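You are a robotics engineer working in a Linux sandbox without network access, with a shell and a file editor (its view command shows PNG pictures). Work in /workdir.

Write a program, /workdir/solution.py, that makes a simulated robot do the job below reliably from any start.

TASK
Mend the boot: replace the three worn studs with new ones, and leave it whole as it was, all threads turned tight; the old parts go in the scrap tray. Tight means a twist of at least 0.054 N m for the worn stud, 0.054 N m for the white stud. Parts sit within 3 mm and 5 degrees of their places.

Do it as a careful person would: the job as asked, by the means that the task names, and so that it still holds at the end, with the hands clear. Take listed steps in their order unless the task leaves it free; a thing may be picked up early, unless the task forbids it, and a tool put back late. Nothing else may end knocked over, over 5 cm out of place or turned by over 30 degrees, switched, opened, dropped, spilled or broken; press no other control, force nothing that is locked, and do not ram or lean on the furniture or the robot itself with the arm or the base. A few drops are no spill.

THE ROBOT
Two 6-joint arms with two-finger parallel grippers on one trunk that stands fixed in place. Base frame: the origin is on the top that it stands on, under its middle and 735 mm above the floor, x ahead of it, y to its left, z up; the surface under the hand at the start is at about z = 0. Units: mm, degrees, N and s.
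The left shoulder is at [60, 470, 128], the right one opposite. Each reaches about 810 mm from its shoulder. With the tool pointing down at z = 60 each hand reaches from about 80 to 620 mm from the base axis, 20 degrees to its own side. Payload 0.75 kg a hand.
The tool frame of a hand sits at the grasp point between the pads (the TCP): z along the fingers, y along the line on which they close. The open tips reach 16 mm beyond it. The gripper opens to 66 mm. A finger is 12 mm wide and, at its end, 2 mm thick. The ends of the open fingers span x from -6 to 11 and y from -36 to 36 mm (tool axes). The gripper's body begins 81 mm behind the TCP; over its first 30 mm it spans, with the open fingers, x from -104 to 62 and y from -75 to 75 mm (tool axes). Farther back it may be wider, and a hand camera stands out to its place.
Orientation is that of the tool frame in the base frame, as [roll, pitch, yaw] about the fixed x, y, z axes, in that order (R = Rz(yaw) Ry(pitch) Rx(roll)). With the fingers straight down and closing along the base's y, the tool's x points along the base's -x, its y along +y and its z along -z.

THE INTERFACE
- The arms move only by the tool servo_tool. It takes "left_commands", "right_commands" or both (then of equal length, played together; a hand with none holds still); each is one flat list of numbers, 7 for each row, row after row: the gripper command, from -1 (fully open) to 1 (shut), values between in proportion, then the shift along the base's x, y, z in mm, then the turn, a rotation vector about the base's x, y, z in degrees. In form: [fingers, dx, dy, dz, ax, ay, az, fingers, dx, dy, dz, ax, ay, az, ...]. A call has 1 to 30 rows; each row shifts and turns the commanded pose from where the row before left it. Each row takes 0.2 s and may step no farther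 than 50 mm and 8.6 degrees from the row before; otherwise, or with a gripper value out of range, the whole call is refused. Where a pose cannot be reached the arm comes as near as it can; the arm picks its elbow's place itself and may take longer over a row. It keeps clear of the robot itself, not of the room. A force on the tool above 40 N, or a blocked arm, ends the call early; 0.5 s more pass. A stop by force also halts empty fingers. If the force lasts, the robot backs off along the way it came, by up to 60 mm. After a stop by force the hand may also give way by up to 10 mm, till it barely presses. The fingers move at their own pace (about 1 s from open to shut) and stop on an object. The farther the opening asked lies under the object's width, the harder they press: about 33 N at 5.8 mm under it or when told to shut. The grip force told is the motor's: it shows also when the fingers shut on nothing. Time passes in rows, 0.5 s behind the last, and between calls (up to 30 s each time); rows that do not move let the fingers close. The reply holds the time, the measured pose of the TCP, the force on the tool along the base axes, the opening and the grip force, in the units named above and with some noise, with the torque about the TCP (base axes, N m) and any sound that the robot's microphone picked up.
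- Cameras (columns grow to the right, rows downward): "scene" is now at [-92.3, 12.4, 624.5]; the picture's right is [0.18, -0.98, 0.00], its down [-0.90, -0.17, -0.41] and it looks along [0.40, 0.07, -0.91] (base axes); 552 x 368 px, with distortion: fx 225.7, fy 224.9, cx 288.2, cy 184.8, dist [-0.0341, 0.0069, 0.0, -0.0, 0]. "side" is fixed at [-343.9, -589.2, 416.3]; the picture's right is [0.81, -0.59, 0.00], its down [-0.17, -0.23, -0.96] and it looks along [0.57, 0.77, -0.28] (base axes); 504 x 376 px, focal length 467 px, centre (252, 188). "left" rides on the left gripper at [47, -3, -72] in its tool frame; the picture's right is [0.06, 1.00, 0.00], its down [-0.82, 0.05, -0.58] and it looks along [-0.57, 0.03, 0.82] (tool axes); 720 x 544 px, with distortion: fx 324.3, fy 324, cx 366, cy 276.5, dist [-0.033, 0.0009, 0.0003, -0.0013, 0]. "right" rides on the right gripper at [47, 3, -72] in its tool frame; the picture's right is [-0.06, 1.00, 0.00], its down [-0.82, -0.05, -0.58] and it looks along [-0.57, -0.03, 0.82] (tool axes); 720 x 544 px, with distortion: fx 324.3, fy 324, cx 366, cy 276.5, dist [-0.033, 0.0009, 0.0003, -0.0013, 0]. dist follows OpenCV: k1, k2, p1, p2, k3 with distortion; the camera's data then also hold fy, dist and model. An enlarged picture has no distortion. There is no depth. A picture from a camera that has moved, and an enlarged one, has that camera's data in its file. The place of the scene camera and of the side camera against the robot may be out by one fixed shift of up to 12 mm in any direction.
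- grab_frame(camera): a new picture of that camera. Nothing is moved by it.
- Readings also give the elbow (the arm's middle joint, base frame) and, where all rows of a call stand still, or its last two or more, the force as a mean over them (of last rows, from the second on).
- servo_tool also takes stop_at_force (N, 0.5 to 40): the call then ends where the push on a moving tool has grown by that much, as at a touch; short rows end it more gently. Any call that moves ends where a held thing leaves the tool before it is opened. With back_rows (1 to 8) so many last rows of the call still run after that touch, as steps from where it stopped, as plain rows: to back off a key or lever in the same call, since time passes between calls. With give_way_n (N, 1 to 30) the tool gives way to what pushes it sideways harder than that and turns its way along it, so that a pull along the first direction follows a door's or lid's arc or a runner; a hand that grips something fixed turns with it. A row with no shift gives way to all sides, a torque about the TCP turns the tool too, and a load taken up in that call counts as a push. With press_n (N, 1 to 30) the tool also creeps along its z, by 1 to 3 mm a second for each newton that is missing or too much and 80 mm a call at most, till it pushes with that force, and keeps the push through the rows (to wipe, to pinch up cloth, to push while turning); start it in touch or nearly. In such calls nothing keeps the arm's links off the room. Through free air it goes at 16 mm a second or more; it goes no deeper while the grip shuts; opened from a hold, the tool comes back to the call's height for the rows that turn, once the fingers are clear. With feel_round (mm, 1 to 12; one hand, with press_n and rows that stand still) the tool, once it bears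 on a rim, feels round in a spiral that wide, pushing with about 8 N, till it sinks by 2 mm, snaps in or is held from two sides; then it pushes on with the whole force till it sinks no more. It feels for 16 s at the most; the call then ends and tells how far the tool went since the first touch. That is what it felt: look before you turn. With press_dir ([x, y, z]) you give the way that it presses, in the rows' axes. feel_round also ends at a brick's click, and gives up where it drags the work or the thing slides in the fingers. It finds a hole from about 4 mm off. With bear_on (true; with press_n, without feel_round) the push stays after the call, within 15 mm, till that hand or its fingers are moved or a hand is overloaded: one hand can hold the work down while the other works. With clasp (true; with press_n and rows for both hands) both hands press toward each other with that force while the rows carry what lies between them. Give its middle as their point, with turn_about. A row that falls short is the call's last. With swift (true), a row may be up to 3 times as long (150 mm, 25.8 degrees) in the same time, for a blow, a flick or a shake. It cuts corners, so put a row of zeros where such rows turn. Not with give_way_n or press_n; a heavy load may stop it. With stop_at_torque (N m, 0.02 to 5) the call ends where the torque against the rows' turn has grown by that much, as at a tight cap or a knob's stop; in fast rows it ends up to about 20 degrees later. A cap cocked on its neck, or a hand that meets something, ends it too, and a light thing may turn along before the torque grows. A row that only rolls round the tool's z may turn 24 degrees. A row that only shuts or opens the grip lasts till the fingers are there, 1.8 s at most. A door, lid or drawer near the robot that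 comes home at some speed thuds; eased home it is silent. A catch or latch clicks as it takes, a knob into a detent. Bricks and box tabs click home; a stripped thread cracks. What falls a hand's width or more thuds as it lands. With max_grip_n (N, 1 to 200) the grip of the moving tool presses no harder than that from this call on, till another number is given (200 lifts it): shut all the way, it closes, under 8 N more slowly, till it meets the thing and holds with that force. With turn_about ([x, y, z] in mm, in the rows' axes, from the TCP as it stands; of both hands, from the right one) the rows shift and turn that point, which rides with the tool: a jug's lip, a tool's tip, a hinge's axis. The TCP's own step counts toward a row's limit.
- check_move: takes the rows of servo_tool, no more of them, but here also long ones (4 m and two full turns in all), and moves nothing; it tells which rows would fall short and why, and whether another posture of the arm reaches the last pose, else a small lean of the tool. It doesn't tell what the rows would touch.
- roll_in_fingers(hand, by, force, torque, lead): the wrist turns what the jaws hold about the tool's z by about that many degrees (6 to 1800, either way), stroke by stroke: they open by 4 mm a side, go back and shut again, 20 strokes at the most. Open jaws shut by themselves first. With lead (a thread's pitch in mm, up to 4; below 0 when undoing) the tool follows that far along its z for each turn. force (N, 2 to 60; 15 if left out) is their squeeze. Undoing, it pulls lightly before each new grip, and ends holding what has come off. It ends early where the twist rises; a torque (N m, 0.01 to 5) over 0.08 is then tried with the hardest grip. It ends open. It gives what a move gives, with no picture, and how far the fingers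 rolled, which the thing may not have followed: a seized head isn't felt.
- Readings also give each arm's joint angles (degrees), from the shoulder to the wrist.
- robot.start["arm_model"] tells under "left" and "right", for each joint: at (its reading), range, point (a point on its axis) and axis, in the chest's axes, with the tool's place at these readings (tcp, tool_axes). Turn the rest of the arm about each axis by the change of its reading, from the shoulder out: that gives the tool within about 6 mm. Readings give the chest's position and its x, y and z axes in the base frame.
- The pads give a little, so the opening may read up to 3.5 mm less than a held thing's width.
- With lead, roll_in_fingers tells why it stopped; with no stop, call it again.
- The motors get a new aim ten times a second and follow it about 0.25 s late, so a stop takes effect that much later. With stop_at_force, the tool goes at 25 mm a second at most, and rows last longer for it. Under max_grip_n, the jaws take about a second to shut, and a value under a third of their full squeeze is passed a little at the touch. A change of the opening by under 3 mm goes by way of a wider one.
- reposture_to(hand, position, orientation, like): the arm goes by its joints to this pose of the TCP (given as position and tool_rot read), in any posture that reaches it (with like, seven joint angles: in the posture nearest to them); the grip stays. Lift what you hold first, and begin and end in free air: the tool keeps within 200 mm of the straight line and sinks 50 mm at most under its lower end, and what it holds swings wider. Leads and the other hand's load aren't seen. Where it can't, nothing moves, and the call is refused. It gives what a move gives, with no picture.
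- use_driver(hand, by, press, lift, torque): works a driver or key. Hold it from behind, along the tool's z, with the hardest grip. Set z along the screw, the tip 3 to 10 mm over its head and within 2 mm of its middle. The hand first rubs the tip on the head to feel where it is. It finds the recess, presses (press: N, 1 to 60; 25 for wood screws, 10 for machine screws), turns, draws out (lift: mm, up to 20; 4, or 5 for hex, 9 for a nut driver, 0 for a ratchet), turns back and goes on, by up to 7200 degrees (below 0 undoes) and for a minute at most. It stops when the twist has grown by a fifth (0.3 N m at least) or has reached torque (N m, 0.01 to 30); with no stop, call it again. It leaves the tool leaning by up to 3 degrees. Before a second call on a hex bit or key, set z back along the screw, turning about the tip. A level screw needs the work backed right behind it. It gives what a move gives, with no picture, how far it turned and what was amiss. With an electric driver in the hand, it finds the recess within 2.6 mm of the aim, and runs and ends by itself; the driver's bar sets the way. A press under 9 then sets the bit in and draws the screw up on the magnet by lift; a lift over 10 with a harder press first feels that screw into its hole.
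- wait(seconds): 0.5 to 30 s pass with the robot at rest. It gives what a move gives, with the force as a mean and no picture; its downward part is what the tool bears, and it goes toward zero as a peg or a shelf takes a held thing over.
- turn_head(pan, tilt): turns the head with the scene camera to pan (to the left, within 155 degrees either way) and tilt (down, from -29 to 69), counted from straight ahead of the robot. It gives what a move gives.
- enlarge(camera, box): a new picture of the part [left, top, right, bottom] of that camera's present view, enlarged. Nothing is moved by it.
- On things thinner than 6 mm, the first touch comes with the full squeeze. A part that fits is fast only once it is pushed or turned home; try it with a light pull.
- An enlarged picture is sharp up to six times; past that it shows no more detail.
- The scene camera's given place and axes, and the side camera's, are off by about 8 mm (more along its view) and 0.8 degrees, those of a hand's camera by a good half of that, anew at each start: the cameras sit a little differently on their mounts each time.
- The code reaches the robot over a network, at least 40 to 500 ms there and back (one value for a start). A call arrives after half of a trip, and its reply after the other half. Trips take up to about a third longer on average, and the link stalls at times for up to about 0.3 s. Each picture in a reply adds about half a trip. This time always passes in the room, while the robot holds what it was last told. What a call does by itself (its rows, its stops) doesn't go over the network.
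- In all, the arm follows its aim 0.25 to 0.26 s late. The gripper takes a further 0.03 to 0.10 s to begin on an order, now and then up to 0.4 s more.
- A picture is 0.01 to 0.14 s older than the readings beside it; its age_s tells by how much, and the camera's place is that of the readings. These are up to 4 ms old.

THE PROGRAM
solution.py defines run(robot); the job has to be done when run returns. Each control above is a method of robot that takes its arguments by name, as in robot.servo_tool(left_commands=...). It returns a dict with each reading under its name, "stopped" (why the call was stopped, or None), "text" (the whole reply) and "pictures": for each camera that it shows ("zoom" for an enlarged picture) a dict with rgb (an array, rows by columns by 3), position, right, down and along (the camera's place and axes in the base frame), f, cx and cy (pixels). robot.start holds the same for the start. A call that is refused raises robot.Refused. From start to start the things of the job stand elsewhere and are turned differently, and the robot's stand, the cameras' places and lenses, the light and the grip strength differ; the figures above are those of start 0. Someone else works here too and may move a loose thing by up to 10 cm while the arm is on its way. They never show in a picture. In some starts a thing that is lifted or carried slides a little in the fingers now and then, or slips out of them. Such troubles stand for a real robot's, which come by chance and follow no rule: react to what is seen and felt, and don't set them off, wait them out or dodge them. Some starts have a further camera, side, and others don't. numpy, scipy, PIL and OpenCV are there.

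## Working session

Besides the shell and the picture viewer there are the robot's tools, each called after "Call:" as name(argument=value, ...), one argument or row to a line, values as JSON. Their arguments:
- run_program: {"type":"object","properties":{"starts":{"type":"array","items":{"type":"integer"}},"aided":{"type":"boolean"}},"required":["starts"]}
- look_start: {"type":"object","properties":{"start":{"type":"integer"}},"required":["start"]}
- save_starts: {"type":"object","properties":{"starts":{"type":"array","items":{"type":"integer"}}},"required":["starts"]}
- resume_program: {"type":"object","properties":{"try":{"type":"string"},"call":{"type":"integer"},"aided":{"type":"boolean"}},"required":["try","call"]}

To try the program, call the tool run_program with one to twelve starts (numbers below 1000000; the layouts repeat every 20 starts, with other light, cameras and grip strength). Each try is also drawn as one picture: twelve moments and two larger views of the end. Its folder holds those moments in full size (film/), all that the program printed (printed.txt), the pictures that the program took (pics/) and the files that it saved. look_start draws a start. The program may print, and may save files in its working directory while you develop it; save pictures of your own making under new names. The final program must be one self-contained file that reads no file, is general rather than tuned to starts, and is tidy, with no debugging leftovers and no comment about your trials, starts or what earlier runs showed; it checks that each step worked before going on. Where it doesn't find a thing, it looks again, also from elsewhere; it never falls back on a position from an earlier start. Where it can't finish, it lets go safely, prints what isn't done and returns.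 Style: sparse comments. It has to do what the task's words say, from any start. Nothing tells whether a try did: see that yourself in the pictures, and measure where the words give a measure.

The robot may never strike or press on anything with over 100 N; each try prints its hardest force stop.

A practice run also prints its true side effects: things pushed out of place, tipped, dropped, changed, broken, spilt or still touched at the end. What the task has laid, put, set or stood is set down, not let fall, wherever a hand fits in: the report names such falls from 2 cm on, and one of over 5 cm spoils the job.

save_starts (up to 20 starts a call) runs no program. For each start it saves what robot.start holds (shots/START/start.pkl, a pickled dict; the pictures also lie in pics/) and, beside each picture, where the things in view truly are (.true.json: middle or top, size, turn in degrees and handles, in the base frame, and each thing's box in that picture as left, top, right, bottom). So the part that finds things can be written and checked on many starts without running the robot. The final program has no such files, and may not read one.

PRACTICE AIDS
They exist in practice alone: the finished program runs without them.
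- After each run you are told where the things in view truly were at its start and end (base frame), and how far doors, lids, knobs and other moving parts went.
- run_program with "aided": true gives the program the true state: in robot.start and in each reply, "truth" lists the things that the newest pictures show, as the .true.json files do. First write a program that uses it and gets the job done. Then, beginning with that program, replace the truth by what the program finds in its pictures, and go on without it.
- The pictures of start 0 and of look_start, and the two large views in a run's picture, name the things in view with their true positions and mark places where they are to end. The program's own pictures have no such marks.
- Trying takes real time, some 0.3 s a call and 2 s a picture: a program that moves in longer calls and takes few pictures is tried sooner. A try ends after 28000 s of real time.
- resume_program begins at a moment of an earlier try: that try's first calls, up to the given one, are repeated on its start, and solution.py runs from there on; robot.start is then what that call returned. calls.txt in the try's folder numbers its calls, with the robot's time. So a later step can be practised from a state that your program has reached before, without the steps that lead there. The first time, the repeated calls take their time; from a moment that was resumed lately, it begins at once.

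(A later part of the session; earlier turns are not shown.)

```bash
cd /workdir/dev && wc -l p1.py p2.py p3.py dbg.py build.py && cat build.py dbg.py && cat p1.py
```

```text
  322 p1.py
  372 p2.py
  506 p3.py
   78 dbg.py
    5 build.py
 1283 total
import re,ast,sys
parts=[''.join(l for l in open(f'/workdir/dev/{n}.py') if not l.rstrip().endswith('#D')).strip('\n') for n in ('p1','p2','p3')]
s='\n\n\n'.join(parts)+'\n'
ast.parse(s); assert '#D' not in s and not re.search(r'\b(log|keep|held|trace|checkpoint)\(',s.replace('np.log(',''))
open(sys.argv[1] if len(sys.argv)>1 else '/workdir/solution.py','w').write(s); print(s.count('\n'),'lines; longest',max(map(len,s.split('\n'))))
import pickle, numpy as np, builtins
def print(*a,**k):
    with open('log.txt','a') as f: builtins.print(*a,file=f)
__all__=['log','near','keep','keep_tray','held','true_tray','trace','checkpoint','resume','auto_resume','studs']
np.set_printoptions(precision=2,suppress=True,linewidth=200)
def studs(r):
    return [(t['name'][:5],t['centre'],t['yaw'],t['tilt']) for t in r.get('truth',[]) if t['name'] in('worn stud','white stud')]
def near(r,p,d=25):
    return [s for s in studs(r) if np.linalg.norm(np.array(s[1])[:2]-p[:2])<d]
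def show(h,tag='',text=False):
    r=h.state; p,R=h.pose()
    print(tag,'t',r['time'],'p',p,'z',R[:,2],'q',h.joints(),'F',h.read('wrist_force'),'T',h.read('torque'),'w',h.read('grip_width'),h.read('grip_force'),r['stopped'],near(r,p))
    if text: print('    |',' | '.join(l for l in r['text'].split('\n') if not l.startswith(('left','right','chest','head','time'))))
def save(name,**o):
    hs=[v for v in o.values() if hasattr(v,'robot')]; rb=[h.robot for h in hs]
    for h in hs: h.robot=None
    pickle.dump(o,open(f'/workdir/dev/ck_{name}.pkl','wb'))
    for h,r in zip(hs,rb): h.robot=r
def restore(name,robot):
    o=pickle.load(open(f'/workdir/dev/ck_{name}.pkl','rb'))
    for h in o.values():
        if hasattr(h,'robot'): h.robot=robot; h.state=robot.start
    return o
def overlay(view,camera,model,box=None,zoom=2):
    import cv2
    im=cv2.resize(view.camera.picture['rgb'],None,fx=zoom,fy=zoom,interpolation=cv2.INTER_CUBIC)
    px=camera.pixels(model(camera)[0]); ok=view.shows(px)
    for p,o in zip((px+.5)*zoom-.5,ok):
        if abs(p).max()<5000: cv2.circle(im,(int(round(p[0])),int(round(p[1]))),1,(0,255,0) if o else (0,90,255),-1)
    return im if box is None else im[box[1]*zoom:box[3]*zoom,box[0]*zoom:box[2]*zoom]

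def log(*a): print(*[round(float(x),2) if isinstance(x,(float,np.floating)) else x for x in a],flush=True)
_n=[0]
def keep(view,camera,model,hand):
    import cv2,os
    from p1 import outlines
    _n[0]+=1; im=overlay(view,camera,model,zoom=1)
    if hand.load:
        c=type(camera)(camera.picture,*hand.mount)
        for p in c.pixels(outlines(c,hand.load.parts())[0]): cv2.circle(im,(int(p[0]+.5),int(p[1]+.5)),1,(255,0,255),-1)
    cv2.imwrite(f'v{_n[0]:03d}.jpg',im[:400,:,::-1]); print('      pic',_n[0])
_c=[0]
def checkpoint(rep):
    _c[0]+=1; rb=rep.robot; st=[h.state for h in rep.hands]; rep.robot=None
    for h in rep.hands: h.robot=None; h.state={k:v for k,v in h.state.items() if k!='pictures'}
    pickle.dump(rep,open(f'ck{_c[0]:02d}.pkl','wb')); rep.robot=rb
    for h,s in zip(rep.hands,st): h.robot=rb; h.state=s
    print('checkpoint',_c[0],'time',max(s['time'] for s in st))
def resume(fn,robot):
    rep=pickle.load(open(fn,'rb')); rep.robot=robot
    for h in rep.hands: h.robot=robot; h.state=robot.start
    return rep

_h={}
def held(h):
    if not h.load: _h.pop(h.side,None); return
    if h.pose()[0][2]<160 and h.pose()[0][2]>140 and h.side not in _h: return
    p,R=h.pose(); q=p+R@h.load.gripped[0]
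    c=[s for s in studs(h.state) if np.linalg.norm(np.array(s[1])-q)<45 and s[0][:2]==('wh' if h.load.kind=='new' else 'wo')]
    c.sort(key=lambda s:np.linalg.norm(np.array(s[1])-q-[0,0,5]))
    w=float(h.read('grip_width'))
    z=(round(q[2]+(6.5 if h.load.kind=='new' else 3.3)-c[0][1][2],1),c[0][3]) if c else None
    old=_h.get(h.side)
    if old is None or abs(old[0]-w)>.25 or (z is None)!=(old[1] is None) or (z and (abs(z[0]-old[1][0])>1.8 or abs(z[1]-old[1][1])>3)):
        print('      HELD',h.state['time'],'w',w,'slide,tilt',z,p); _h[h.side]=(w,z)

def true_tray(h): return [(t['centre'],t['yaw']) for t in h.state.get('truth',[]) if t['name']=='scrap tray' and 'centre' in t]
def keep_tray(view):
    import cv2
    _n[0]+=1; cv2.imwrite(f'v{_n[0]:03d}.jpg',view.camera.picture['rgb'][...,::-1]); print('      pic',_n[0])
def trace(rep):
    import traceback
    print('     ',' > '.join(f'{f.name}:{f.lineno}' for f in traceback.extract_tb(__import__('sys').exc_info()[2])))
    h=rep.busy or rep.hands[0]; print('      at',h.state['time'],h.pose()[0],studs(h.state)); checkpoint(rep)

def auto_resume(robot,table):
    t=robot.start['time']; fn=min(table,key=lambda e:abs(e[0]-t))[1]; print('resume',t,fn)
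    return resume('/workdir/runs/'+fn,robot)
"""Replaces the worn studs of a football boot with two soft arms, guided by the hand cameras."""
import cv2
import numpy as np
from scipy.ndimage import map_coordinates
from scipy.spatial.transform import Rotation

UP = np.array([0.0, 0.0, 1.0])
DOWN = np.diag([-1.0, 1.0, -1.0])

# The parts, in mm. A stud's heights count from the underside of its hexagon.
FLATS, HEX_HEIGHT, SHANK, THREAD, PITCH = 16.4, 8.6, 5.0, 4.6, 1.0
CONES = {"new": [(7.8, HEX_HEIGHT), (5.5, 16.3), (4.0, 18.0)], "worn": [(7.7, HEX_HEIGHT), (6.8, 11.6)]}  # radius, height
BUSH_RADIUS, WORN_STUDS = 4.15, 3
SOLE_HEIGHT, BLOCK_HEIGHT, TRAY_HEIGHT, TRAY_FLOOR, BOARD_HEIGHT = 134.0, 24.0, 29.0, 12.0, 8.0
SOLE_SEATS = [(-23, -90), (29, -90), (-29, -32), (29, -32), (-21.5, 98), (21.5, 98)]
SOLE_WIDTHS = ([-130, -120, -100, -70, -35, 0, 30, 100, 120, 135], [0, 21, 37, 44, 44, 36, 33, 35, 27, 0])
BLOCK_SEATS = [(0, -47.1), (0, 0), (0, 47.1)]
BLOCK_SIZE, TRAY_SIZE = np.array([40.0, 140.0]), np.array([85.0, 110.0])

# The arms, in mm and degrees, joints from the shoulder out.
FULL_OPENING, TIP, WRIST, SPAN = 66.0, 16.0, 199.8, 599.0
SAG = np.array([0, -0.9, -0.4, 0, 0, 0])
FRICTION = np.array([0.10, 0.65, 0.15, 0.22, 0.15, 0.15])
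JOINTS, STRAIGHT_ELBOW, LINK = [0, 1, 3, 4, 5, 6], 11.3, 303.0
ELBOW_ROOM = {"left": 65.0, "right": 150.0}  # a wall stands close beside the left arm
PINCH = np.array([0.5, 0.0, TIP])
BODY = np.array([(x, side * y, z) for side in (-1, 1) for x, y, z in
                 ((62, 15, -60), (25, 75, -81), (-25, 75, -81), (-104, 25, -81), (-65, 25, -81), (15, 45, -40), (-20, 45, -40))])

# The work: mm, N and N m.
SAFE_HEIGHT, OPEN, GRIP_FORCE = 205.0, 29.0, 20.0
OVER_SOLE, OVER_BLOCK = 3.3, 1.0
PULL, PRESS = 8.0, 5.0
STOP_TORQUE, FINAL_TORQUE = 0.07, 0.13

WARM, GREY, BLUE, EITHER = range(4)
CELL = 3.0
TABLE = np.stack(np.meshgrid(np.arange(-40, 620, CELL), np.arange(-480, 480, CELL), indexing="ij"), -1)


class Trouble(Exception):
    pass


def turn(vector):
    return Rotation.from_rotvec(np.array(vector, float), degrees=True).as_matrix()


def turn_of(matrix):
    return Rotation.from_matrix(matrix).as_rotvec(degrees=True)


def norm(v):
    return np.linalg.norm(v, axis=-1)


def wrap(angle, period=360.0):
    return (angle + period / 2) % period - period / 2


def ramp(value, low, high):
    return np.clip((value - low) / (high - low), 0, 1).astype(np.float32)


def solve(residuals, start, spread, scale):
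    """Robust least squares with a prior of the given spread round zero."""
    x = np.array(start, float)
    for _ in range(3):
        r = residuals(x)
        jacobian = np.array([(residuals(x + d) - r) / 1e-3 for d in np.eye(len(x)) * 1e-3]).T
        weighted = jacobian.T / (1 + (r / scale) ** 2)
        x -= np.linalg.solve(weighted @ jacobian + np.diag(spread ** -2.0), weighted @ r + x / spread ** 2)
    return x


class Camera:
    def __init__(self, picture, place=None, axes=None):
        self.picture = picture
        if place is None:
            place = np.array(picture["position"], float)
            axes = Rotation.from_matrix(np.c_[picture["right"], picture["down"], picture["along"]]).as_matrix()
        self.place, self.axes = place, axes
        self.focal = np.array([picture["f"], picture.get("fy", picture["f"])], float)
        self.centre = np.array([picture["cx"], picture["cy"]], float) - 0.5
        self.dist = np.array(picture.get("dist", np.zeros(5)), float)

    def carried(self, place, axes):
        return Camera(self.picture, place + axes @ self.place, axes @ self.axes)

    def moved(self, step, pivot):
        spin = turn(step[3:])
        return self.carried(pivot + step[:3] - spin @ pivot, spin)

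    def pixels(self, points):
        local = (np.asarray(points, float) - self.place) @ self.axes
        depth = np.maximum(local[..., 2], 1.0)
        x, y = local[..., 0] / depth, local[..., 1] / depth
        r2 = np.minimum(x * x + y * y, 4.0)
        k1, k2, p1, p2 = self.dist[:4]
        radial = 1 + k1 * r2 + k2 * r2 * r2
        bent = [x * radial + 2 * p1 * x * y + p2 * (r2 + 2 * x * x), y * radial + p1 * (r2 + 2 * y * y) + 2 * p2 * x * y]
        return np.stack(bent, -1) * self.focal + self.centre


def ring(radius, height, count, start=0.0):
    angle = np.radians(start) + np.arange(count) * 2 * np.pi / count
    return np.c_[radius * np.cos(angle), radius * np.sin(angle), np.full(count, height)]


def stud_solids(kind, yaw=0.0):
    corner = FLATS / np.sqrt(3)
    return [np.r_[ring(corner, 0, 6, yaw), ring(corner, HEX_HEIGHT, 6, yaw)],
            np.vstack([ring(radius, height, 16) for radius, height in CONES[kind]])]


def within(polygon, pixels, margin):
    side = np.roll(polygon, -1, 0) - polygon
    outward = side[:, ::-1] * [1, -1] / np.maximum(norm(side), 1e-6)[:, None]
    return (((pixels[:, None] - polygon) * outward).sum(2) < margin).all(1)


def silhouette(camera, solids, gap=2.5):
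    """Points on the outline of a union of convex solids, with their outward normals in the picture."""
    hulls = [s[cv2.convexHull(camera.pixels(s).astype(np.float32), returnPoints=False).ravel()] for s in solids]
    polygons = [camera.pixels(h) for h in hulls]
    points, normals = [], []
    for k, (hull, polygon) in enumerate(zip(hulls, polygons)):
        side = np.roll(polygon, -1, 0) - polygon
        run = np.r_[0, np.cumsum(norm(side))]
        at = np.arange(gap / 2, run[-1], max(gap, run[-1] / 200))
        i = np.searchsorted(run, at) - 1
        share = ((at - run[i]) / norm(side)[i])[:, None]
        free = np.ones(len(at), bool)
        for other in polygons[:k] + polygons[k + 1:]:
            free &= ~within(other, polygon[i] + side[i] * share, 0.5)
        points.append((hull[i] + (np.roll(hull, -1, 0) - hull)[i] * share)[free])
        normals.append((side[i, ::-1] * [1, -1] / norm(side)[i, None])[free])
    return np.vstack(points), np.vstack(normals)


def outlines(camera, parts):
    found = [(*silhouette(camera, solids), layer) for solids, layer in parts]
    return (np.vstack([f[0] for f in found]), np.vstack([f[1] for f in found]),
            np.concatenate([np.full(len(f[0]), f[2]) for f in found]))


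def finger_edges(camera, opening):
    """Points on the fingers' straight outer edges in the tool frame, with normals that point into the fingers."""
    lines = [((9.1, 0, TIP), (-1.0, 0, TIP), 8, -1), ((-1.0, 0, TIP), (-17.2, 4.5, TIP - 45), 20, -1),
             ((9.1, 1, TIP), (14.8, 13.5, TIP - 28), 20, 1)]
    points, normals = [], []
    for side in (-1, 1):
        for a, b, count, inward in lines:
            line = (np.linspace(a, b, count + 4)[2:-2] + [0, opening / 2 - 0.1, 0]) * [1, side, 1]
            along = np.diff(camera.pixels(line[[0, -1]]), axis=0)[0]
            points.append(line)
            normals += [along[::-1] * [-1, 1] / norm(along) * inward * side] * count
    return np.vstack(points), np.array(normals), np.full(len(normals), WARM)


def finger_mask(camera, opening):
    mask = np.zeros(camera.picture["rgb"].shape[:2], np.uint8)
    shape = np.array([(9, 0, 16), (-1, 0, 16), (-23, 6, -45), (-23, 80, -45), (16, 80, -18), (16, 16, -18), (9, 1.2, 16)])
    for side in (-1, 1):
        corners = camera.pixels((shape + [0, opening / 2, 0]) * [1, side, 1])
        cv2.fillPoly(mask, [np.int32(np.clip(corners, -5000, 5000))], 1)
    return cv2.dilate(mask, np.ones((9, 9), np.uint8))


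class View:
    """A picture in grey layers, in each of which some of the parts stand out bright; in the last, bright or dark."""

    def __init__(self, camera, mask=None):
        self.camera, self.rgb = camera, cv2.GaussianBlur(camera.picture["rgb"].astype(np.float32), (0, 0), 0.7)
        self.mask = np.zeros(self.rgb.shape[:2], np.uint8) if mask is None else mask
        red, _, blue = self.rgb.transpose(2, 0, 1) + 4
        self.layers = np.array([10 * np.sqrt(red + 1.5 * np.maximum(red - blue, 0)), 120 * np.log(blue / red),
                                10 * np.sqrt(blue), 15 * np.sqrt(red)])

    def shows(self, pixels):
        limit = np.array(self.mask.shape[::-1]) - 1
        at = np.int32(np.clip(pixels, 0, limit))
        return ((pixels > 4) & (pixels < limit - 4)).all(-1) & (self.mask[at[..., 1], at[..., 0]] == 0)

    def colours(self, points):
        pixels = self.camera.pixels(points)
        at = np.int32(pixels[self.shows(pixels)] + 0.5)
        return self.rgb[at[:, 1], at[:, 0]] + 4

    def edges(self, pixels, normals, layers, reach):
        """Offset and steepness of the steepest fall of the picture along each normal."""
        steps = np.arange(-reach - 1, reach + 1.01, 0.5)
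        line = pixels[:, None] + normals[:, None] * steps[:, None]
        at = np.array([line + (normals[:, ::-1] * [-k, k])[:, None] for k in (-1, 0, 1)])
        layer = np.broadcast_to(layers[:, None], at.shape[:3])
        profile = map_coordinates(self.layers, [layer, at[..., 1], at[..., 0]], order=1, mode="nearest").mean(0)
        fall = (profile[:, :-4] - profile[:, 4:]) / 2
        fall[layers == EITHER] = abs(fall[layers == EITHER])
        best = np.clip(fall.argmax(1), 1, fall.shape[1] - 2)
        before, peak, after = (fall[np.arange(len(best)), best + k] for k in (-1, 0, 1))
        fraction = np.clip((before - after) / (2 * np.minimum(before - 2 * peak + after, -1e-6)), -1, 1)
        return steps[2:-2][best] + 0.5 * fraction, np.where(peak >= np.maximum(before, after), peak, 0)

    def search(self, model, pivot, width, rolls=range(-4, 5), rises=(0,)):
        """The camera's step, of up to so many mm, that lays the model's outlines roughly on the picture."""
        soft = [cv2.GaussianBlur(layer, (0, 0), 2.5) for layer in self.layers]
        slope = np.array([np.dstack([cv2.Sobel(s, -1, 1, 0), cv2.Sobel(s, -1, 0, 1)]) / 8 for s in soft])
        slope *= ((1 - self.mask) / (norm(slope) + 1))[..., None]
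        slope[:, [0, -1]] = slope[:, :, [0, -1]] = 0
        steps = np.arange(-width, width + 0.1, 1 + width / 60)
        shifts = np.stack(np.meshgrid(steps, steps, [0]), -1).reshape(-1, 1, 3)
        best = (-1.0,)
        for roll in rolls:
            for rise in rises:
                trial = self.camera.moved(np.array([0, 0, rise, 0, 0, roll]), pivot)
                points, normals, layers = (a[::3] for a in model(trial))
                at = np.int32(np.clip(trial.pixels(points - shifts) + 0.5, 0, np.array(self.mask.shape[::-1]) - 1))
                score = -(slope[layers, at[..., 1], at[..., 0]] * normals).sum(2).mean(1)
                if score.max() > best[0]:
                    best = score.max(), np.r_[shifts[score.argmax(), 0] + UP * rise, 0, 0, roll]
        return best[1]

    def fit(self, model, pivot, spread, step=np.zeros(6), reaches=(10, 6, 4, 3, 2, 2)):
        """The camera's step that lays the outlines exactly on the picture, and the share of them that is met."""
        x, spread = np.r_[step, np.zeros(4)], np.r_[spread, 0.3, 0.3, 0.3, 0.01]  # the last four: blur swells the outlines
        for reach in reaches:
            trial = self.camera.moved(x[:6], pivot)
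            outline = model(trial)
            seen = self.shows(trial.pixels(outline[0]))
            if seen.sum() < 15:
                return x[:6], 0.0
            points, normals, layers = (a[seen] for a in outline)
            pixels = trial.pixels(points) + normals * x[6 + layers, None]
            offset, steepness = self.edges(pixels, normals, layers, reach)
            edge, weight = pixels + normals * offset[:, None], ramp(steepness, 0, 6)
            x = solve(lambda x: (((self.camera.moved(x[:6], pivot).pixels(points) - edge) * normals).sum(1) + x[6 + layers]) * weight,
                      x, spread, max(0.5, reach / 4))
        return x[:6], float(((abs(offset) < 1) & (weight > 0.4)).mean())

    def agreement(self, parts):
        points, normals, layers = outlines(self.camera, parts)
        pixels = self.camera.pixels(points)
        seen = self.shows(pixels)
        if seen.sum() < 12:
            return 0.0
        offset, steepness = self.edges(pixels[seen], normals[seen], layers[seen], 3)
        return float((ramp(steepness, 0, 6) / (1 + offset ** 2)).mean())

    def from_above(self, height):
        pixels = self.camera.pixels(np.dstack([TABLE, np.full(TABLE.shape[:2], height)])).astype(np.float32)
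        return cv2.remap(self.rgb, pixels[..., 0], pixels[..., 1], cv2.INTER_LINEAR) + 4, self.shows(pixels)


def match(zones, size, period):
    """The best (score, x, y, yaw) on the table for a thing, given maps of how well each of its zones is suited."""
    steps = np.arange(-size, size + 1, CELL)
    grid = np.stack(np.meshgrid(steps, steps, indexing="ij"), -1)
    best, best_yaw = np.zeros(TABLE.shape[:2]), np.zeros(TABLE.shape[:2])
    for yaw in np.arange(-period / 2, period / 2, 3.0):
        local, score = grid @ turn(UP * yaw)[:2, :2], 1.0
        for suited, zone in zones:
            kernel = zone(local).astype(np.float32)
            score = score * cv2.filter2D(suited, -1, kernel / kernel.sum(), borderType=cv2.BORDER_CONSTANT)
        best, best_yaw = np.maximum(best, score), np.where(score > best, yaw, best_yaw)
    at = np.unravel_index(best.argmax(), best.shape)
    return best[at], *TABLE[at], best_yaw[at]


def beyond(local, size):
    return (abs(local) - size / 2).max(-1)


def nearest(local, spots):
    return norm(local[..., None, :] - np.array(spots)).min(-1)


def find_boot(view):
    rgb, seen = view.from_above(SOLE_HEIGHT + 4)
    red = rgb[..., 0] / np.percentile(rgb[seen][:, 0], 80)
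    dark = ramp(red, 0.66, 0.52) * seen
    spots = ramp(cv2.morphologyEx(red, cv2.MORPH_TOPHAT, np.ones((9, 9))), 0.03, 0.2)

    def past_rim(local):
        return np.maximum(abs(local[..., 0]) - np.interp(local[..., 1], *SOLE_WIDTHS), abs(local[..., 1] - 2.5) - 132.5)

    return match([(dark, lambda p: (past_rim(p) < -3) & (nearest(p, SOLE_SEATS) > 15)),
                  (1 - dark, lambda p: abs(past_rim(p) - 10) < 6),
                  (spots, lambda p: nearest(p, SOLE_SEATS) < 7)], 150, 360)


def find_block(view):
    rgb, seen = view.from_above(BLOCK_HEIGHT - 3)
    hue = np.log(rgb[..., 1] / rgb[..., 2])
    yellow = ramp(hue - np.median(hue[seen]), 0.1, 0.3) * seen
    return match([(yellow, lambda p: (beyond(p, BLOCK_SIZE) < 0) & (nearest(p, BLOCK_SEATS) > 14)),
                  (1 - yellow, lambda p: abs(beyond(p, BLOCK_SIZE) - 10) < 7)], 90, 180)


def find_tray(view):
    rgb, seen = view.from_above(TRAY_HEIGHT)
    light, hue = np.log(rgb[..., 1]), np.log(rgb[..., 0] / rgb[..., 1])
    lines = cv2.morphologyEx(light, cv2.MORPH_CLOSE, np.ones((5, 5))) - cv2.morphologyEx(light, cv2.MORPH_OPEN, np.ones((5, 5)))
    rim = ramp(lines, 0.04, 0.25) * seen
    plain = ramp(abs(hue - np.percentile(hue[seen], 25)), 0.3, 0.2) * ramp(light - np.percentile(light[seen], 80), -0.9, -0.6) * seen
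    sides = [lambda p, k=k, s=s: (abs(beyond(p, TRAY_SIZE) + 3) < 3.5) & (s * p[..., k] > TRAY_SIZE[k] / 2 - 7) for k in (0, 1) for s in (-1, 1)]
    return match([(plain * (1 - rim), lambda p: beyond(p, TRAY_SIZE) < -16),
                  *[(0.2 + 0.8 * rim, side) for side in sides]], 75, 180)


def scrap_in(view, middle, yaw):
    """The places of the studs in the tray: dark rings on its plain floor."""
    grid = np.mgrid[-36:37:1.5, -48:49:1.5, 0:1].reshape(3, -1).T
    spots = grid @ turn(UP * yaw).T + np.r_[middle[:2], TRAY_FLOOR + 8]
    pixels = view.camera.pixels(spots[:, None, None] + [ring(radius, 0, 16) for radius in (6, 7.5, 9, 12.5, 14)])
    light = np.log(map_coordinates(view.rgb[..., 2] + 4, [pixels[..., 1], pixels[..., 0]], order=1, mode="nearest"))
    contrast = np.minimum(light[:, 3:].max(1), np.percentile(light, 60)) - light[:, :3].min(1)
    score = np.percentile(contrast, 20, axis=1) * view.shows(pixels[:, 0]).all(1)
    found = []
    while score.max() > 0.23:
        found.append(spots[score.argmax(), :2])
        score[norm(spots[:, :2] - found[-1]) < 15] = 0
    return np.reshape(found, (-1, 2))
```

```bash
cd /workdir/dev && cat p2.py
```

```text
from p1 import *  #D
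from dbg import *  #D
class Seat:
    """A hole for a stud, and the kind of stud that is in it, if any."""

    def __init__(self, holder, offset):
        self.holder, self.offset = holder, np.array([*offset, 0.0])
        self.kind, self.yaw, self.rise, self.tight = "unknown", 0.0, 0.0, True

    @property
    def place(self):
        return self.holder.place + turn(UP * self.holder.yaw) @ self.offset

    def parts(self):
        if self.kind is None:
            return [([ring(BUSH_RADIUS, 0, 16) + self.place], WARM)] if self.holder.threaded else []
        solids = stud_solids("new" if self.kind == "new" else "worn", self.holder.yaw + self.yaw)
        layer = GREY if not self.holder.threaded else BLUE if self.kind == "new" else WARM
        return [([s + self.place + UP * self.rise for s in solids], layer)]

    def measure(self, view, name, values):
        """Keeps the one of these values for yaw or rise that suits the picture best."""
        old, scores = getattr(self, name), []
        for value in values:
            setattr(self, name, value)
            scores.append(view.agreement(self.parts()))
        setattr(self, name, values[np.argmax(scores)] if max(scores) > 0.3 else old)
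        return max(scores)

    def kind_shown(self, view):
        zones = np.r_[ring(2, 10, 8), ring(5, 10, 16), ring(7, HEX_HEIGHT, 16)] + self.place, ring(3.4, 0, 16) + self.place
        body, bush, ground = (np.log(view.colours(zone)) for zone in (*zones, self.holder.surface()))
        if min(len(body), len(bush), len(ground)) < 12:
            return self.kind
        bright = np.percentile(body[:, 2], 80) - np.median(ground[:, 2])
        body, bush = (np.median(c, 0) - np.median(ground, 0) for c in (body, bush))
        log("   colour", self.offset[:2], self.kind, body, bush, bright - 3 * (body[0] - body[2]))  #D
        if not self.holder.threaded:
            return "new" if body[2] - body[0] > 0.25 else None
        if bush[1] - bush[2] > 0.45 and bush[1] > body[1] + 0.15:
            return None
        return "new" if bright - 3 * (body[0] - body[2]) > 0.4 else "worn"


class Holder:
    """The boot, or the block that holds the new studs."""

    def __init__(self, name, height, offsets, finder):
        self.name, self.height, self.finder, self.threaded = name, height, finder, name == "boot"
        self.place, self.yaw = None, 0.0
        self.frames = {}  # for each hand that has seen it: that hand's shift and spin
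        self.seats = [Seat(self, offset) for offset in offsets]

    def model(self, camera):
        parts = [part for seat in self.seats for part in seat.parts()]
        if not self.threaded:
            corners = np.array([(x, y, 0) for x in (-0.5, 0.5) for y in (-0.5, 0.5)]) * [*BLOCK_SIZE, 0]
            parts.append(([corners @ turn(UP * self.yaw).T + self.place], WARM))
        return outlines(camera, parts)

    def surface(self):
        """Points on the holder's top, clear of its seats."""
        wide, long, low = (22, 110, -3) if self.threaded else (16, 66, 0)
        points = np.array([(x, y, low) for x in range(-wide, wide + 1, 4) for y in range(-long, long + 1, 4)])
        points = points[nearest(points[:, :2], [seat.offset[:2] for seat in self.seats]) > 17]
        return points @ turn(UP * self.yaw).T + self.place

    def holding(self, kind):
        return [seat for seat in self.seats if seat.kind == kind]


class Load:
    """A held stud, placed in the tool's frame: as it was gripped, and as it was last seen."""

    def __init__(self, kind, place, along):
        along = along * [1, 0, 1] / norm(along[[0, 2]])
        self.kind, self.yaw = kind, 0.0
        self.place, self.axes = self.gripped = place * [1, 0, 1], np.c_[np.cross([0, 1, 0], along), [0, 1, 0], along]

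    def parts(self):
        hexagon, cone = (solid @ self.axes.T + self.place for solid in stud_solids(self.kind, self.yaw))
        return [([hexagon, cone], EITHER), ([hexagon[6:], cone], EITHER), ([cone[-16:]], EITHER)]

    def measure(self, view, on_flats):
        """Finds how far the stud has slid and turned in the fingers."""
        def score(slide, yaw):
            self.place, self.axes, self.yaw = self.gripped[0] - self.gripped[1][:, 2] * slide, self.gripped[1], yaw
            return view.agreement(self.parts()) - 0.004 * abs(slide)

        before = self.place, self.axes, self.yaw
        slides, yaws = (np.arange(-3, 10, 0.75), [0]) if on_flats else (np.arange(3, 16, 0.75), range(-30, 30, 10))
        best = max(((slide, yaw) for slide in slides for yaw in yaws), key=lambda trial: score(*trial))
        score(*best)
        parts, pivot = self.parts(), self.place + self.axes[:, 2] * 4
        step, met = view.fit(lambda c: outlines(c, parts), pivot, [0.5, 0.3, 1.5, 0.5, 2, 2], reaches=(4, 3, 2, 2))
        back = turn(step[3:] * [0, 1, 0]).T
        self.place, self.axes = pivot + back @ (self.place - pivot - step[:3]), back @ self.axes
        log("   load", best, step, round(met, 2), self.place, np.degrees(self.axes[0, 2]).round(1))  #D
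        if met < 0.4:
            self.place, self.axes, self.yaw = before


class Hand:
    """One arm. Its aim is the commanded joints; shift and spin carry its readings over to what its camera sees."""

    def __init__(self, robot, side):
        self.robot, self.side, self.state = robot, side, robot.start
        model, chest = robot.start["arm_model"][side], np.array(robot.start["chest position"], float)
        self.home = np.array(model["at"])[JOINTS]
        self.points, self.axes = np.array(model["point"])[JOINTS] + chest, np.array(model["axis"])[JOINTS]
        self.axes /= norm(self.axes)[:, None]
        self.home_pose = np.array(model["tcp"]) + chest, Rotation.from_matrix(np.array(model["tool_axes"]).T).as_matrix()
        self.shoulder = self.points[1]
        camera, (place, axes) = Camera(robot.start["pictures"][side]), self.reading()
        self.mount = axes.T @ (camera.place - place), axes.T @ camera.axes
        self.shift, self.spin = np.zeros(3), np.eye(3)
        self.lag = np.array([SAG - FRICTION, SAG + FRICTION])  # of each joint behind its aim, going down and going up
        self.lags = {}
        self.grip, self.aim = -1.0, None
        self.load = None

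    def read(self, name):
        return np.array(self.state[f"{self.side}_{name}"], float)

    def reading(self):
        return self.read("position"), Rotation.from_euler("xyz", self.read("tool_rot"), degrees=True).as_matrix()

    def joints(self):
        return self.inverse(*self.reading(), self.read("joint angles")[JOINTS])

    def pose(self):
        place, axes = self.reading()
        return place + self.shift, self.spin @ axes

    def yaw(self):
        jaws = self.pose()[1][:, 1]
        return np.degrees(np.arctan2(-jaws[0], jaws[1]))

    def bearing(self, place):
        """The tool's yaw at this place with the wrist unrolled."""
        out, jaws = place - self.shift - self.shoulder, self.spin[:, 1]
        return np.degrees(np.arctan2(out[1], out[0]) + np.arctan2(-jaws[0], jaws[1]))

    def twist(self):
        return -self.read("torque") @ self.reading()[1][:, 2]

    def holds(self):
        return self.grip == 1 and 6 < self.read("grip_width") < 26

    def has_flats(self):
        return FLATS - 1.7 < self.read("grip_width") < FLATS + 0.2

    def forward(self, joints):
        spin, shift, axes, points = np.eye(3), np.zeros(3), [], []
        for axis, point, step in zip(self.axes, self.points, turn(self.axes * (joints - self.home)[:, None])):
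            axes.append(spin @ axis)
            points.append(spin @ point + shift)
            spin, shift = spin @ step, shift + spin @ (point - step @ point)
        place = spin @ self.home_pose[0] + shift
        jacobian = np.r_[np.radians(np.cross(axes, place - np.array(points))).T, np.array(axes).T]
        return place, spin @ self.home_pose[1], jacobian

    def inverse(self, place, axes, joints):
        for _ in range(40):
            here, facing, jacobian = self.forward(joints)
            step = np.linalg.solve(jacobian, np.r_[place - here, turn_of(axes @ facing.T)])
            joints = joints + step / max(1, abs(step[:5]).max() / 12)
            joints[2] = max(joints[2], STRAIGHT_ELBOW + 3)
            if abs(step).max() < 0.01:
                break
        return joints

    def overreach(self, place, axes, slack=0.0):
        """The turn by which the tool has to lean for the arm to neither stretch nor fold too far at this pose, as it is read."""
        level = (place - self.shoulder) * [1, 1, 0]
        level /= norm(level)
        back = np.radians(STRAIGHT_ELBOW) - np.arcsin(min(0.6, ELBOW_ROOM[self.side] / LINK / max(abs(level[1]), 0.01)))
        elbow = self.shoulder + LINK * (np.sin(back) * level + np.cos(back) * UP)
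        for centre, span, way in ((self.shoulder, SPAN + slack, 1), (elbow, LINK - slack, -1)):
            out, along = place - centre, axes[:, 2]
            allowed = np.arccos(np.clip((out @ out + WRIST ** 2 - span ** 2) / (2 * norm(out) * WRIST), -1, 1))
            excess, axis = np.arccos(along @ out / norm(out)) - allowed, np.cross(along, out)
            if excess * way > 0:
                return axis / norm(axis) * np.degrees(excess)
        return np.zeros(3)

    def as_read(self, place, axes):
        return place - self.shift, self.spin.T @ axes

    def reaches(self, place, axes):
        return not self.overreach(*self.as_read(place, axes)).any()

    def joints_for(self, place, axes):
        place, axes = self.as_read(place, axes)
        joints = self.inverse(place, turn(self.overreach(place, axes)) @ axes, self.joints())
        return np.r_[joints[:5], wrap(joints[5])]

    def call(self, control, **arguments):
        self.state = getattr(self.robot, control)(**arguments)
        held(self)  #D

    def take_aim(self):
        """Commands the pose that the arm is in, so that the command is known."""
        self.aim = self.joints() + self.lag.mean(0)
        place, axes, _ = self.forward(self.aim)
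        try:
            self.call("reposture_to", hand=self.side, position=place.tolist(), like=self.read("joint angles").tolist(),
                      orientation=Rotation.from_matrix(axes).as_euler("xyz", degrees=True).tolist())
        except self.robot.Refused:
            log("   refused aim")  #D
            self.aim = self.joints()

    def follow(self, aims, **options):
        """Leads the command through these joint angles. Returns why the arm was stopped, if it was."""
        rows, pose = [], self.forward(self.aim)
        for start, end in zip([self.aim, *aims], aims):
            goal, rolling = self.forward(end), abs(end - start)[:5].max() < 0.1
            count = int(max(norm(goal[0] - pose[0]) / 44, norm(turn_of(goal[1] @ pose[1].T)) / (22 if rolling else 8))) + 1
            for joints in np.linspace(start, end, count + 1)[1:]:
                goal = self.forward(joints)
                rows.append([self.grip, *(goal[0] - pose[0]), *turn_of(goal[1] @ pose[1].T)])
                pose = goal
        for first in range(0, len(rows), 30):
            self.call("servo_tool", **{f"{self.side}_commands": np.ravel(rows[first:first + 30]).tolist()}, **options)
            stopped = self.state["stopped"]
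            if stopped:
                log("   STOP", stopped)  #D
                self.take_aim()
                return stopped
        self.aim = np.array(aims[-1])
        return None

    def move(self, aims):
        stopped = self.follow(aims)
        if stopped:
            raise Trouble(f"the {self.side} arm was {stopped}")

    def set_opening(self, opening, **options):
        self.grip = float(np.clip(1 - 2 * opening / FULL_OPENING, -1, 1))
        self.follow([self.aim], **options)

    def rolled(self, angle):
        """Aims that roll the tool about its own axis by this angle of its joint."""
        return list(np.linspace(self.aim, self.aim + np.eye(6)[5] * angle, int(abs(angle) / 21) + 2)[1:])

    def travel(self, place, axes, pace=35.0):
        goal = self.joints_for(place, axes) + self.lag.mean(0)
        path = self.rolled(goal[5] - self.aim[5]) if abs(goal[5] - self.aim[5]) > 45 else [self.aim]
        start, end = self.forward(path[-1])[0], self.forward(goal)[0]
        shares = np.linspace(0, 1, int(norm(end - start) / pace) + 3)[1:]
        for share, joints in [(s, path[-1] + (goal - path[-1]) * s) for s in (*shares[:-1], shares[-2:].mean(), 1)]:
            point, facing = start + (end - start) * share, self.forward(joints)[1]
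            path.append(self.inverse(point, turn(self.overreach(point, facing, 1.5)) @ facing, joints))
        self.move(path)

    def gap_to(self, place, axes):
        (place, axes), (here, facing) = self.as_read(place, axes), self.reading()
        return np.r_[place - here, turn_of(turn(self.overreach(place, axes)) @ axes @ facing.T)]

    def led(self, wanted):
        """Aims that lead the joints through their friction and on by these angles."""
        start = self.joints()
        lag = np.where(wanted == 0, self.lag.mean(0), np.where(wanted > 0, self.lag[1], self.lag[0]))
        count = int(np.ceil(max(2, norm((self.forward(start)[2] @ wanted)[:3]) / 4, abs(wanted).max() / 2)))
        return [start + lag + wanted * share for share in (*np.sin(np.linspace(0, np.pi / 2, count + 1)[1:]), 1)]

    def by_joints(self, used, gap):
        """The angles by which only these joints close the first so many parts of the gap."""
        wanted = np.zeros(6)
        wanted[used] = np.linalg.solve(self.forward(self.joints())[2][:len(used), used], gap[:len(used)])
        return wanted

    def push(self, height):
        """Pulls up or presses down by a spring's worth of so many mm. Returns how far the tool rose."""
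        before, wanted = self.read("position"), self.by_joints([1, 3, 4], UP * height)
        self.move(self.led(wanted * (abs(wanted) > 0.2)))
        log("   push", round(height, 1), round((self.read("position") - before)[2], 1), self.read("grip_width"))  #D
        return (self.read("position") - before)[2]

    def lifts_freely(self):
        rises = []
        while len(rises) < 4 and sum(rises) < PULL and min(rises, default=1) >= 1:
            rises.append(self.push(PULL))
        return min(rises) >= 1

    def relax(self):
        self.move([self.joints() + self.lag.mean(0)])

    def let_go(self, opening=OPEN, relax=True):
        if relax:
            self.relax()
        self.load = None
        self.set_opening(opening)

    def learn(self, wanted, short):
        """Corrects the joints' lag by how far they fell short of the wanted angles."""
        change = 0.8 * np.clip(short, -1, 1) - 0.5 * np.clip(short, -0.2, 0.2)
        self.lag += change * np.array([wanted <= 0, wanted >= 0])
        middle = np.clip(self.lag.mean(0), SAG - 1.2, SAG + 1.2)
        half = np.clip((self.lag[1] - self.lag[0]) / 2, 0.3 * FRICTION, FRICTION + 0.6)
        self.lag[:] = middle - half, middle + half

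    def recall_lag(self, place):
        self.lag = self.lags.setdefault(round(norm((place - self.shoulder)[:2]) / 100), self.lag.copy())

    def settle(self, place, axes, across=0.6, along=1.2, lean=1.2):
        """Short moves, each with as few joints as will do, until the tool is at this pose."""
        def miss(gap):
            return max(norm(gap[:2]) / across, abs(gap[2]) / along, norm(gap[3:5]) / lean, abs(gap[5]) / 3)

        lag = self.lag.copy()
        for attempt in range(12):
            gap, start = self.gap_to(place, axes), self.joints()
            if miss(gap) < 1 + max(0, attempt - 5) / 6:
                log("   settled", attempt, gap)  #D
                return
            options = [self.by_joints(used, gap) for used in ([3, 4], [1, 3, 4])]
            options = [wanted for wanted in options if miss(gap - self.forward(start)[2] @ wanted) < 0.9]
            wanted = options[0] if options else self.joints_for(place, axes) - start
            wanted[abs(wanted) < 0.05] = 0
            self.move(self.led(wanted) + [start + wanted + self.lag.mean(0)])
            log("      try", attempt, gap[:3], "want", wanted, "got", self.joints() - start, "lag", self.lag[:, [1, 2, 4]].T.ravel(), "q", start[1:3])  #D
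            self.learn(wanted, start + wanted - self.joints())
        log("   unsettled", gap, self.lag)  #D
        self.lag[:] = lag
        raise Trouble(f"the {self.side} hand does not get to its place")

    def snapshot(self):
        return Camera(self.robot.grab_frame(camera=self.side)["pictures"][self.side], *self.mount)

    def calibrate(self):
        """Finds how the camera sits on its mount from the fingers' edges. Returns the share of them that is met."""
        camera, opening = self.snapshot(), float(self.read("grip_width"))
        step, met = View(camera).fit(lambda c: finger_edges(c, opening), camera.place, [3, 3, 3, 0.1, 0.1, 0.1],
                                     reaches=(30, 25, 15, 8, 4, 3, 2))
        log("mount", self.side, step, met)  #D
        if met > 0.8:
            camera = camera.moved(step, camera.place)
            self.mount = camera.place, camera.axes
        return met

    def view(self):
        """A new picture, placed in the base frame. The pose of a held stud is measured anew in it."""
        camera = self.snapshot()
        view = View(camera, finger_mask(camera, float(self.read("grip_width"))))
        if self.load:
            self.load.measure(view, self.has_flats())
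            corners = camera.pixels(np.vstack(self.load.parts()[0][0]))
            cv2.fillConvexPoly(view.mask, cv2.convexHull(np.int32(corners)), 1)
            view.mask = cv2.dilate(view.mask, np.ones((5, 5), np.uint8))
        view.camera = camera.carried(*self.pose())
        return view

    def look(self, holder, width=0):
        """Corrects the hand's pose, by up to so many mm, from a picture of the holder. Returns the picture if it is there."""
        view, pivot = self.view(), self.pose()[0]
        if width > 30:
            step, spread = view.search(holder.model, pivot, width, range(-10, 11, 2), (-10, 0, 10)), [10, 10, 10, 4, 4, 4]
        elif width:
            step, spread = view.search(holder.model, pivot, width), [4, 4, 3, 0.7, 0.7, 1.5]
        else:
            step, spread = np.zeros(6), [1.5, 1.5, 1.5, 0.4, 0.4, 0.6]
        step, met = view.fit(holder.model, pivot, spread, step)
        log("look", self.side, holder.name, step, round(met, 2), "->", self.shift + step[:3], turn_of(turn(step[3:]) @ self.spin))  #D
        keep(view, view.camera.moved(step, pivot), holder.model, self)  #D
        if met < 0.5:
            return None
        self.shift, self.spin = self.shift + step[:3], turn(step[3:]) @ self.spin
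        holder.frames[self.side] = self.shift, self.spin
        view.camera = view.camera.moved(step, pivot)
        return view
```

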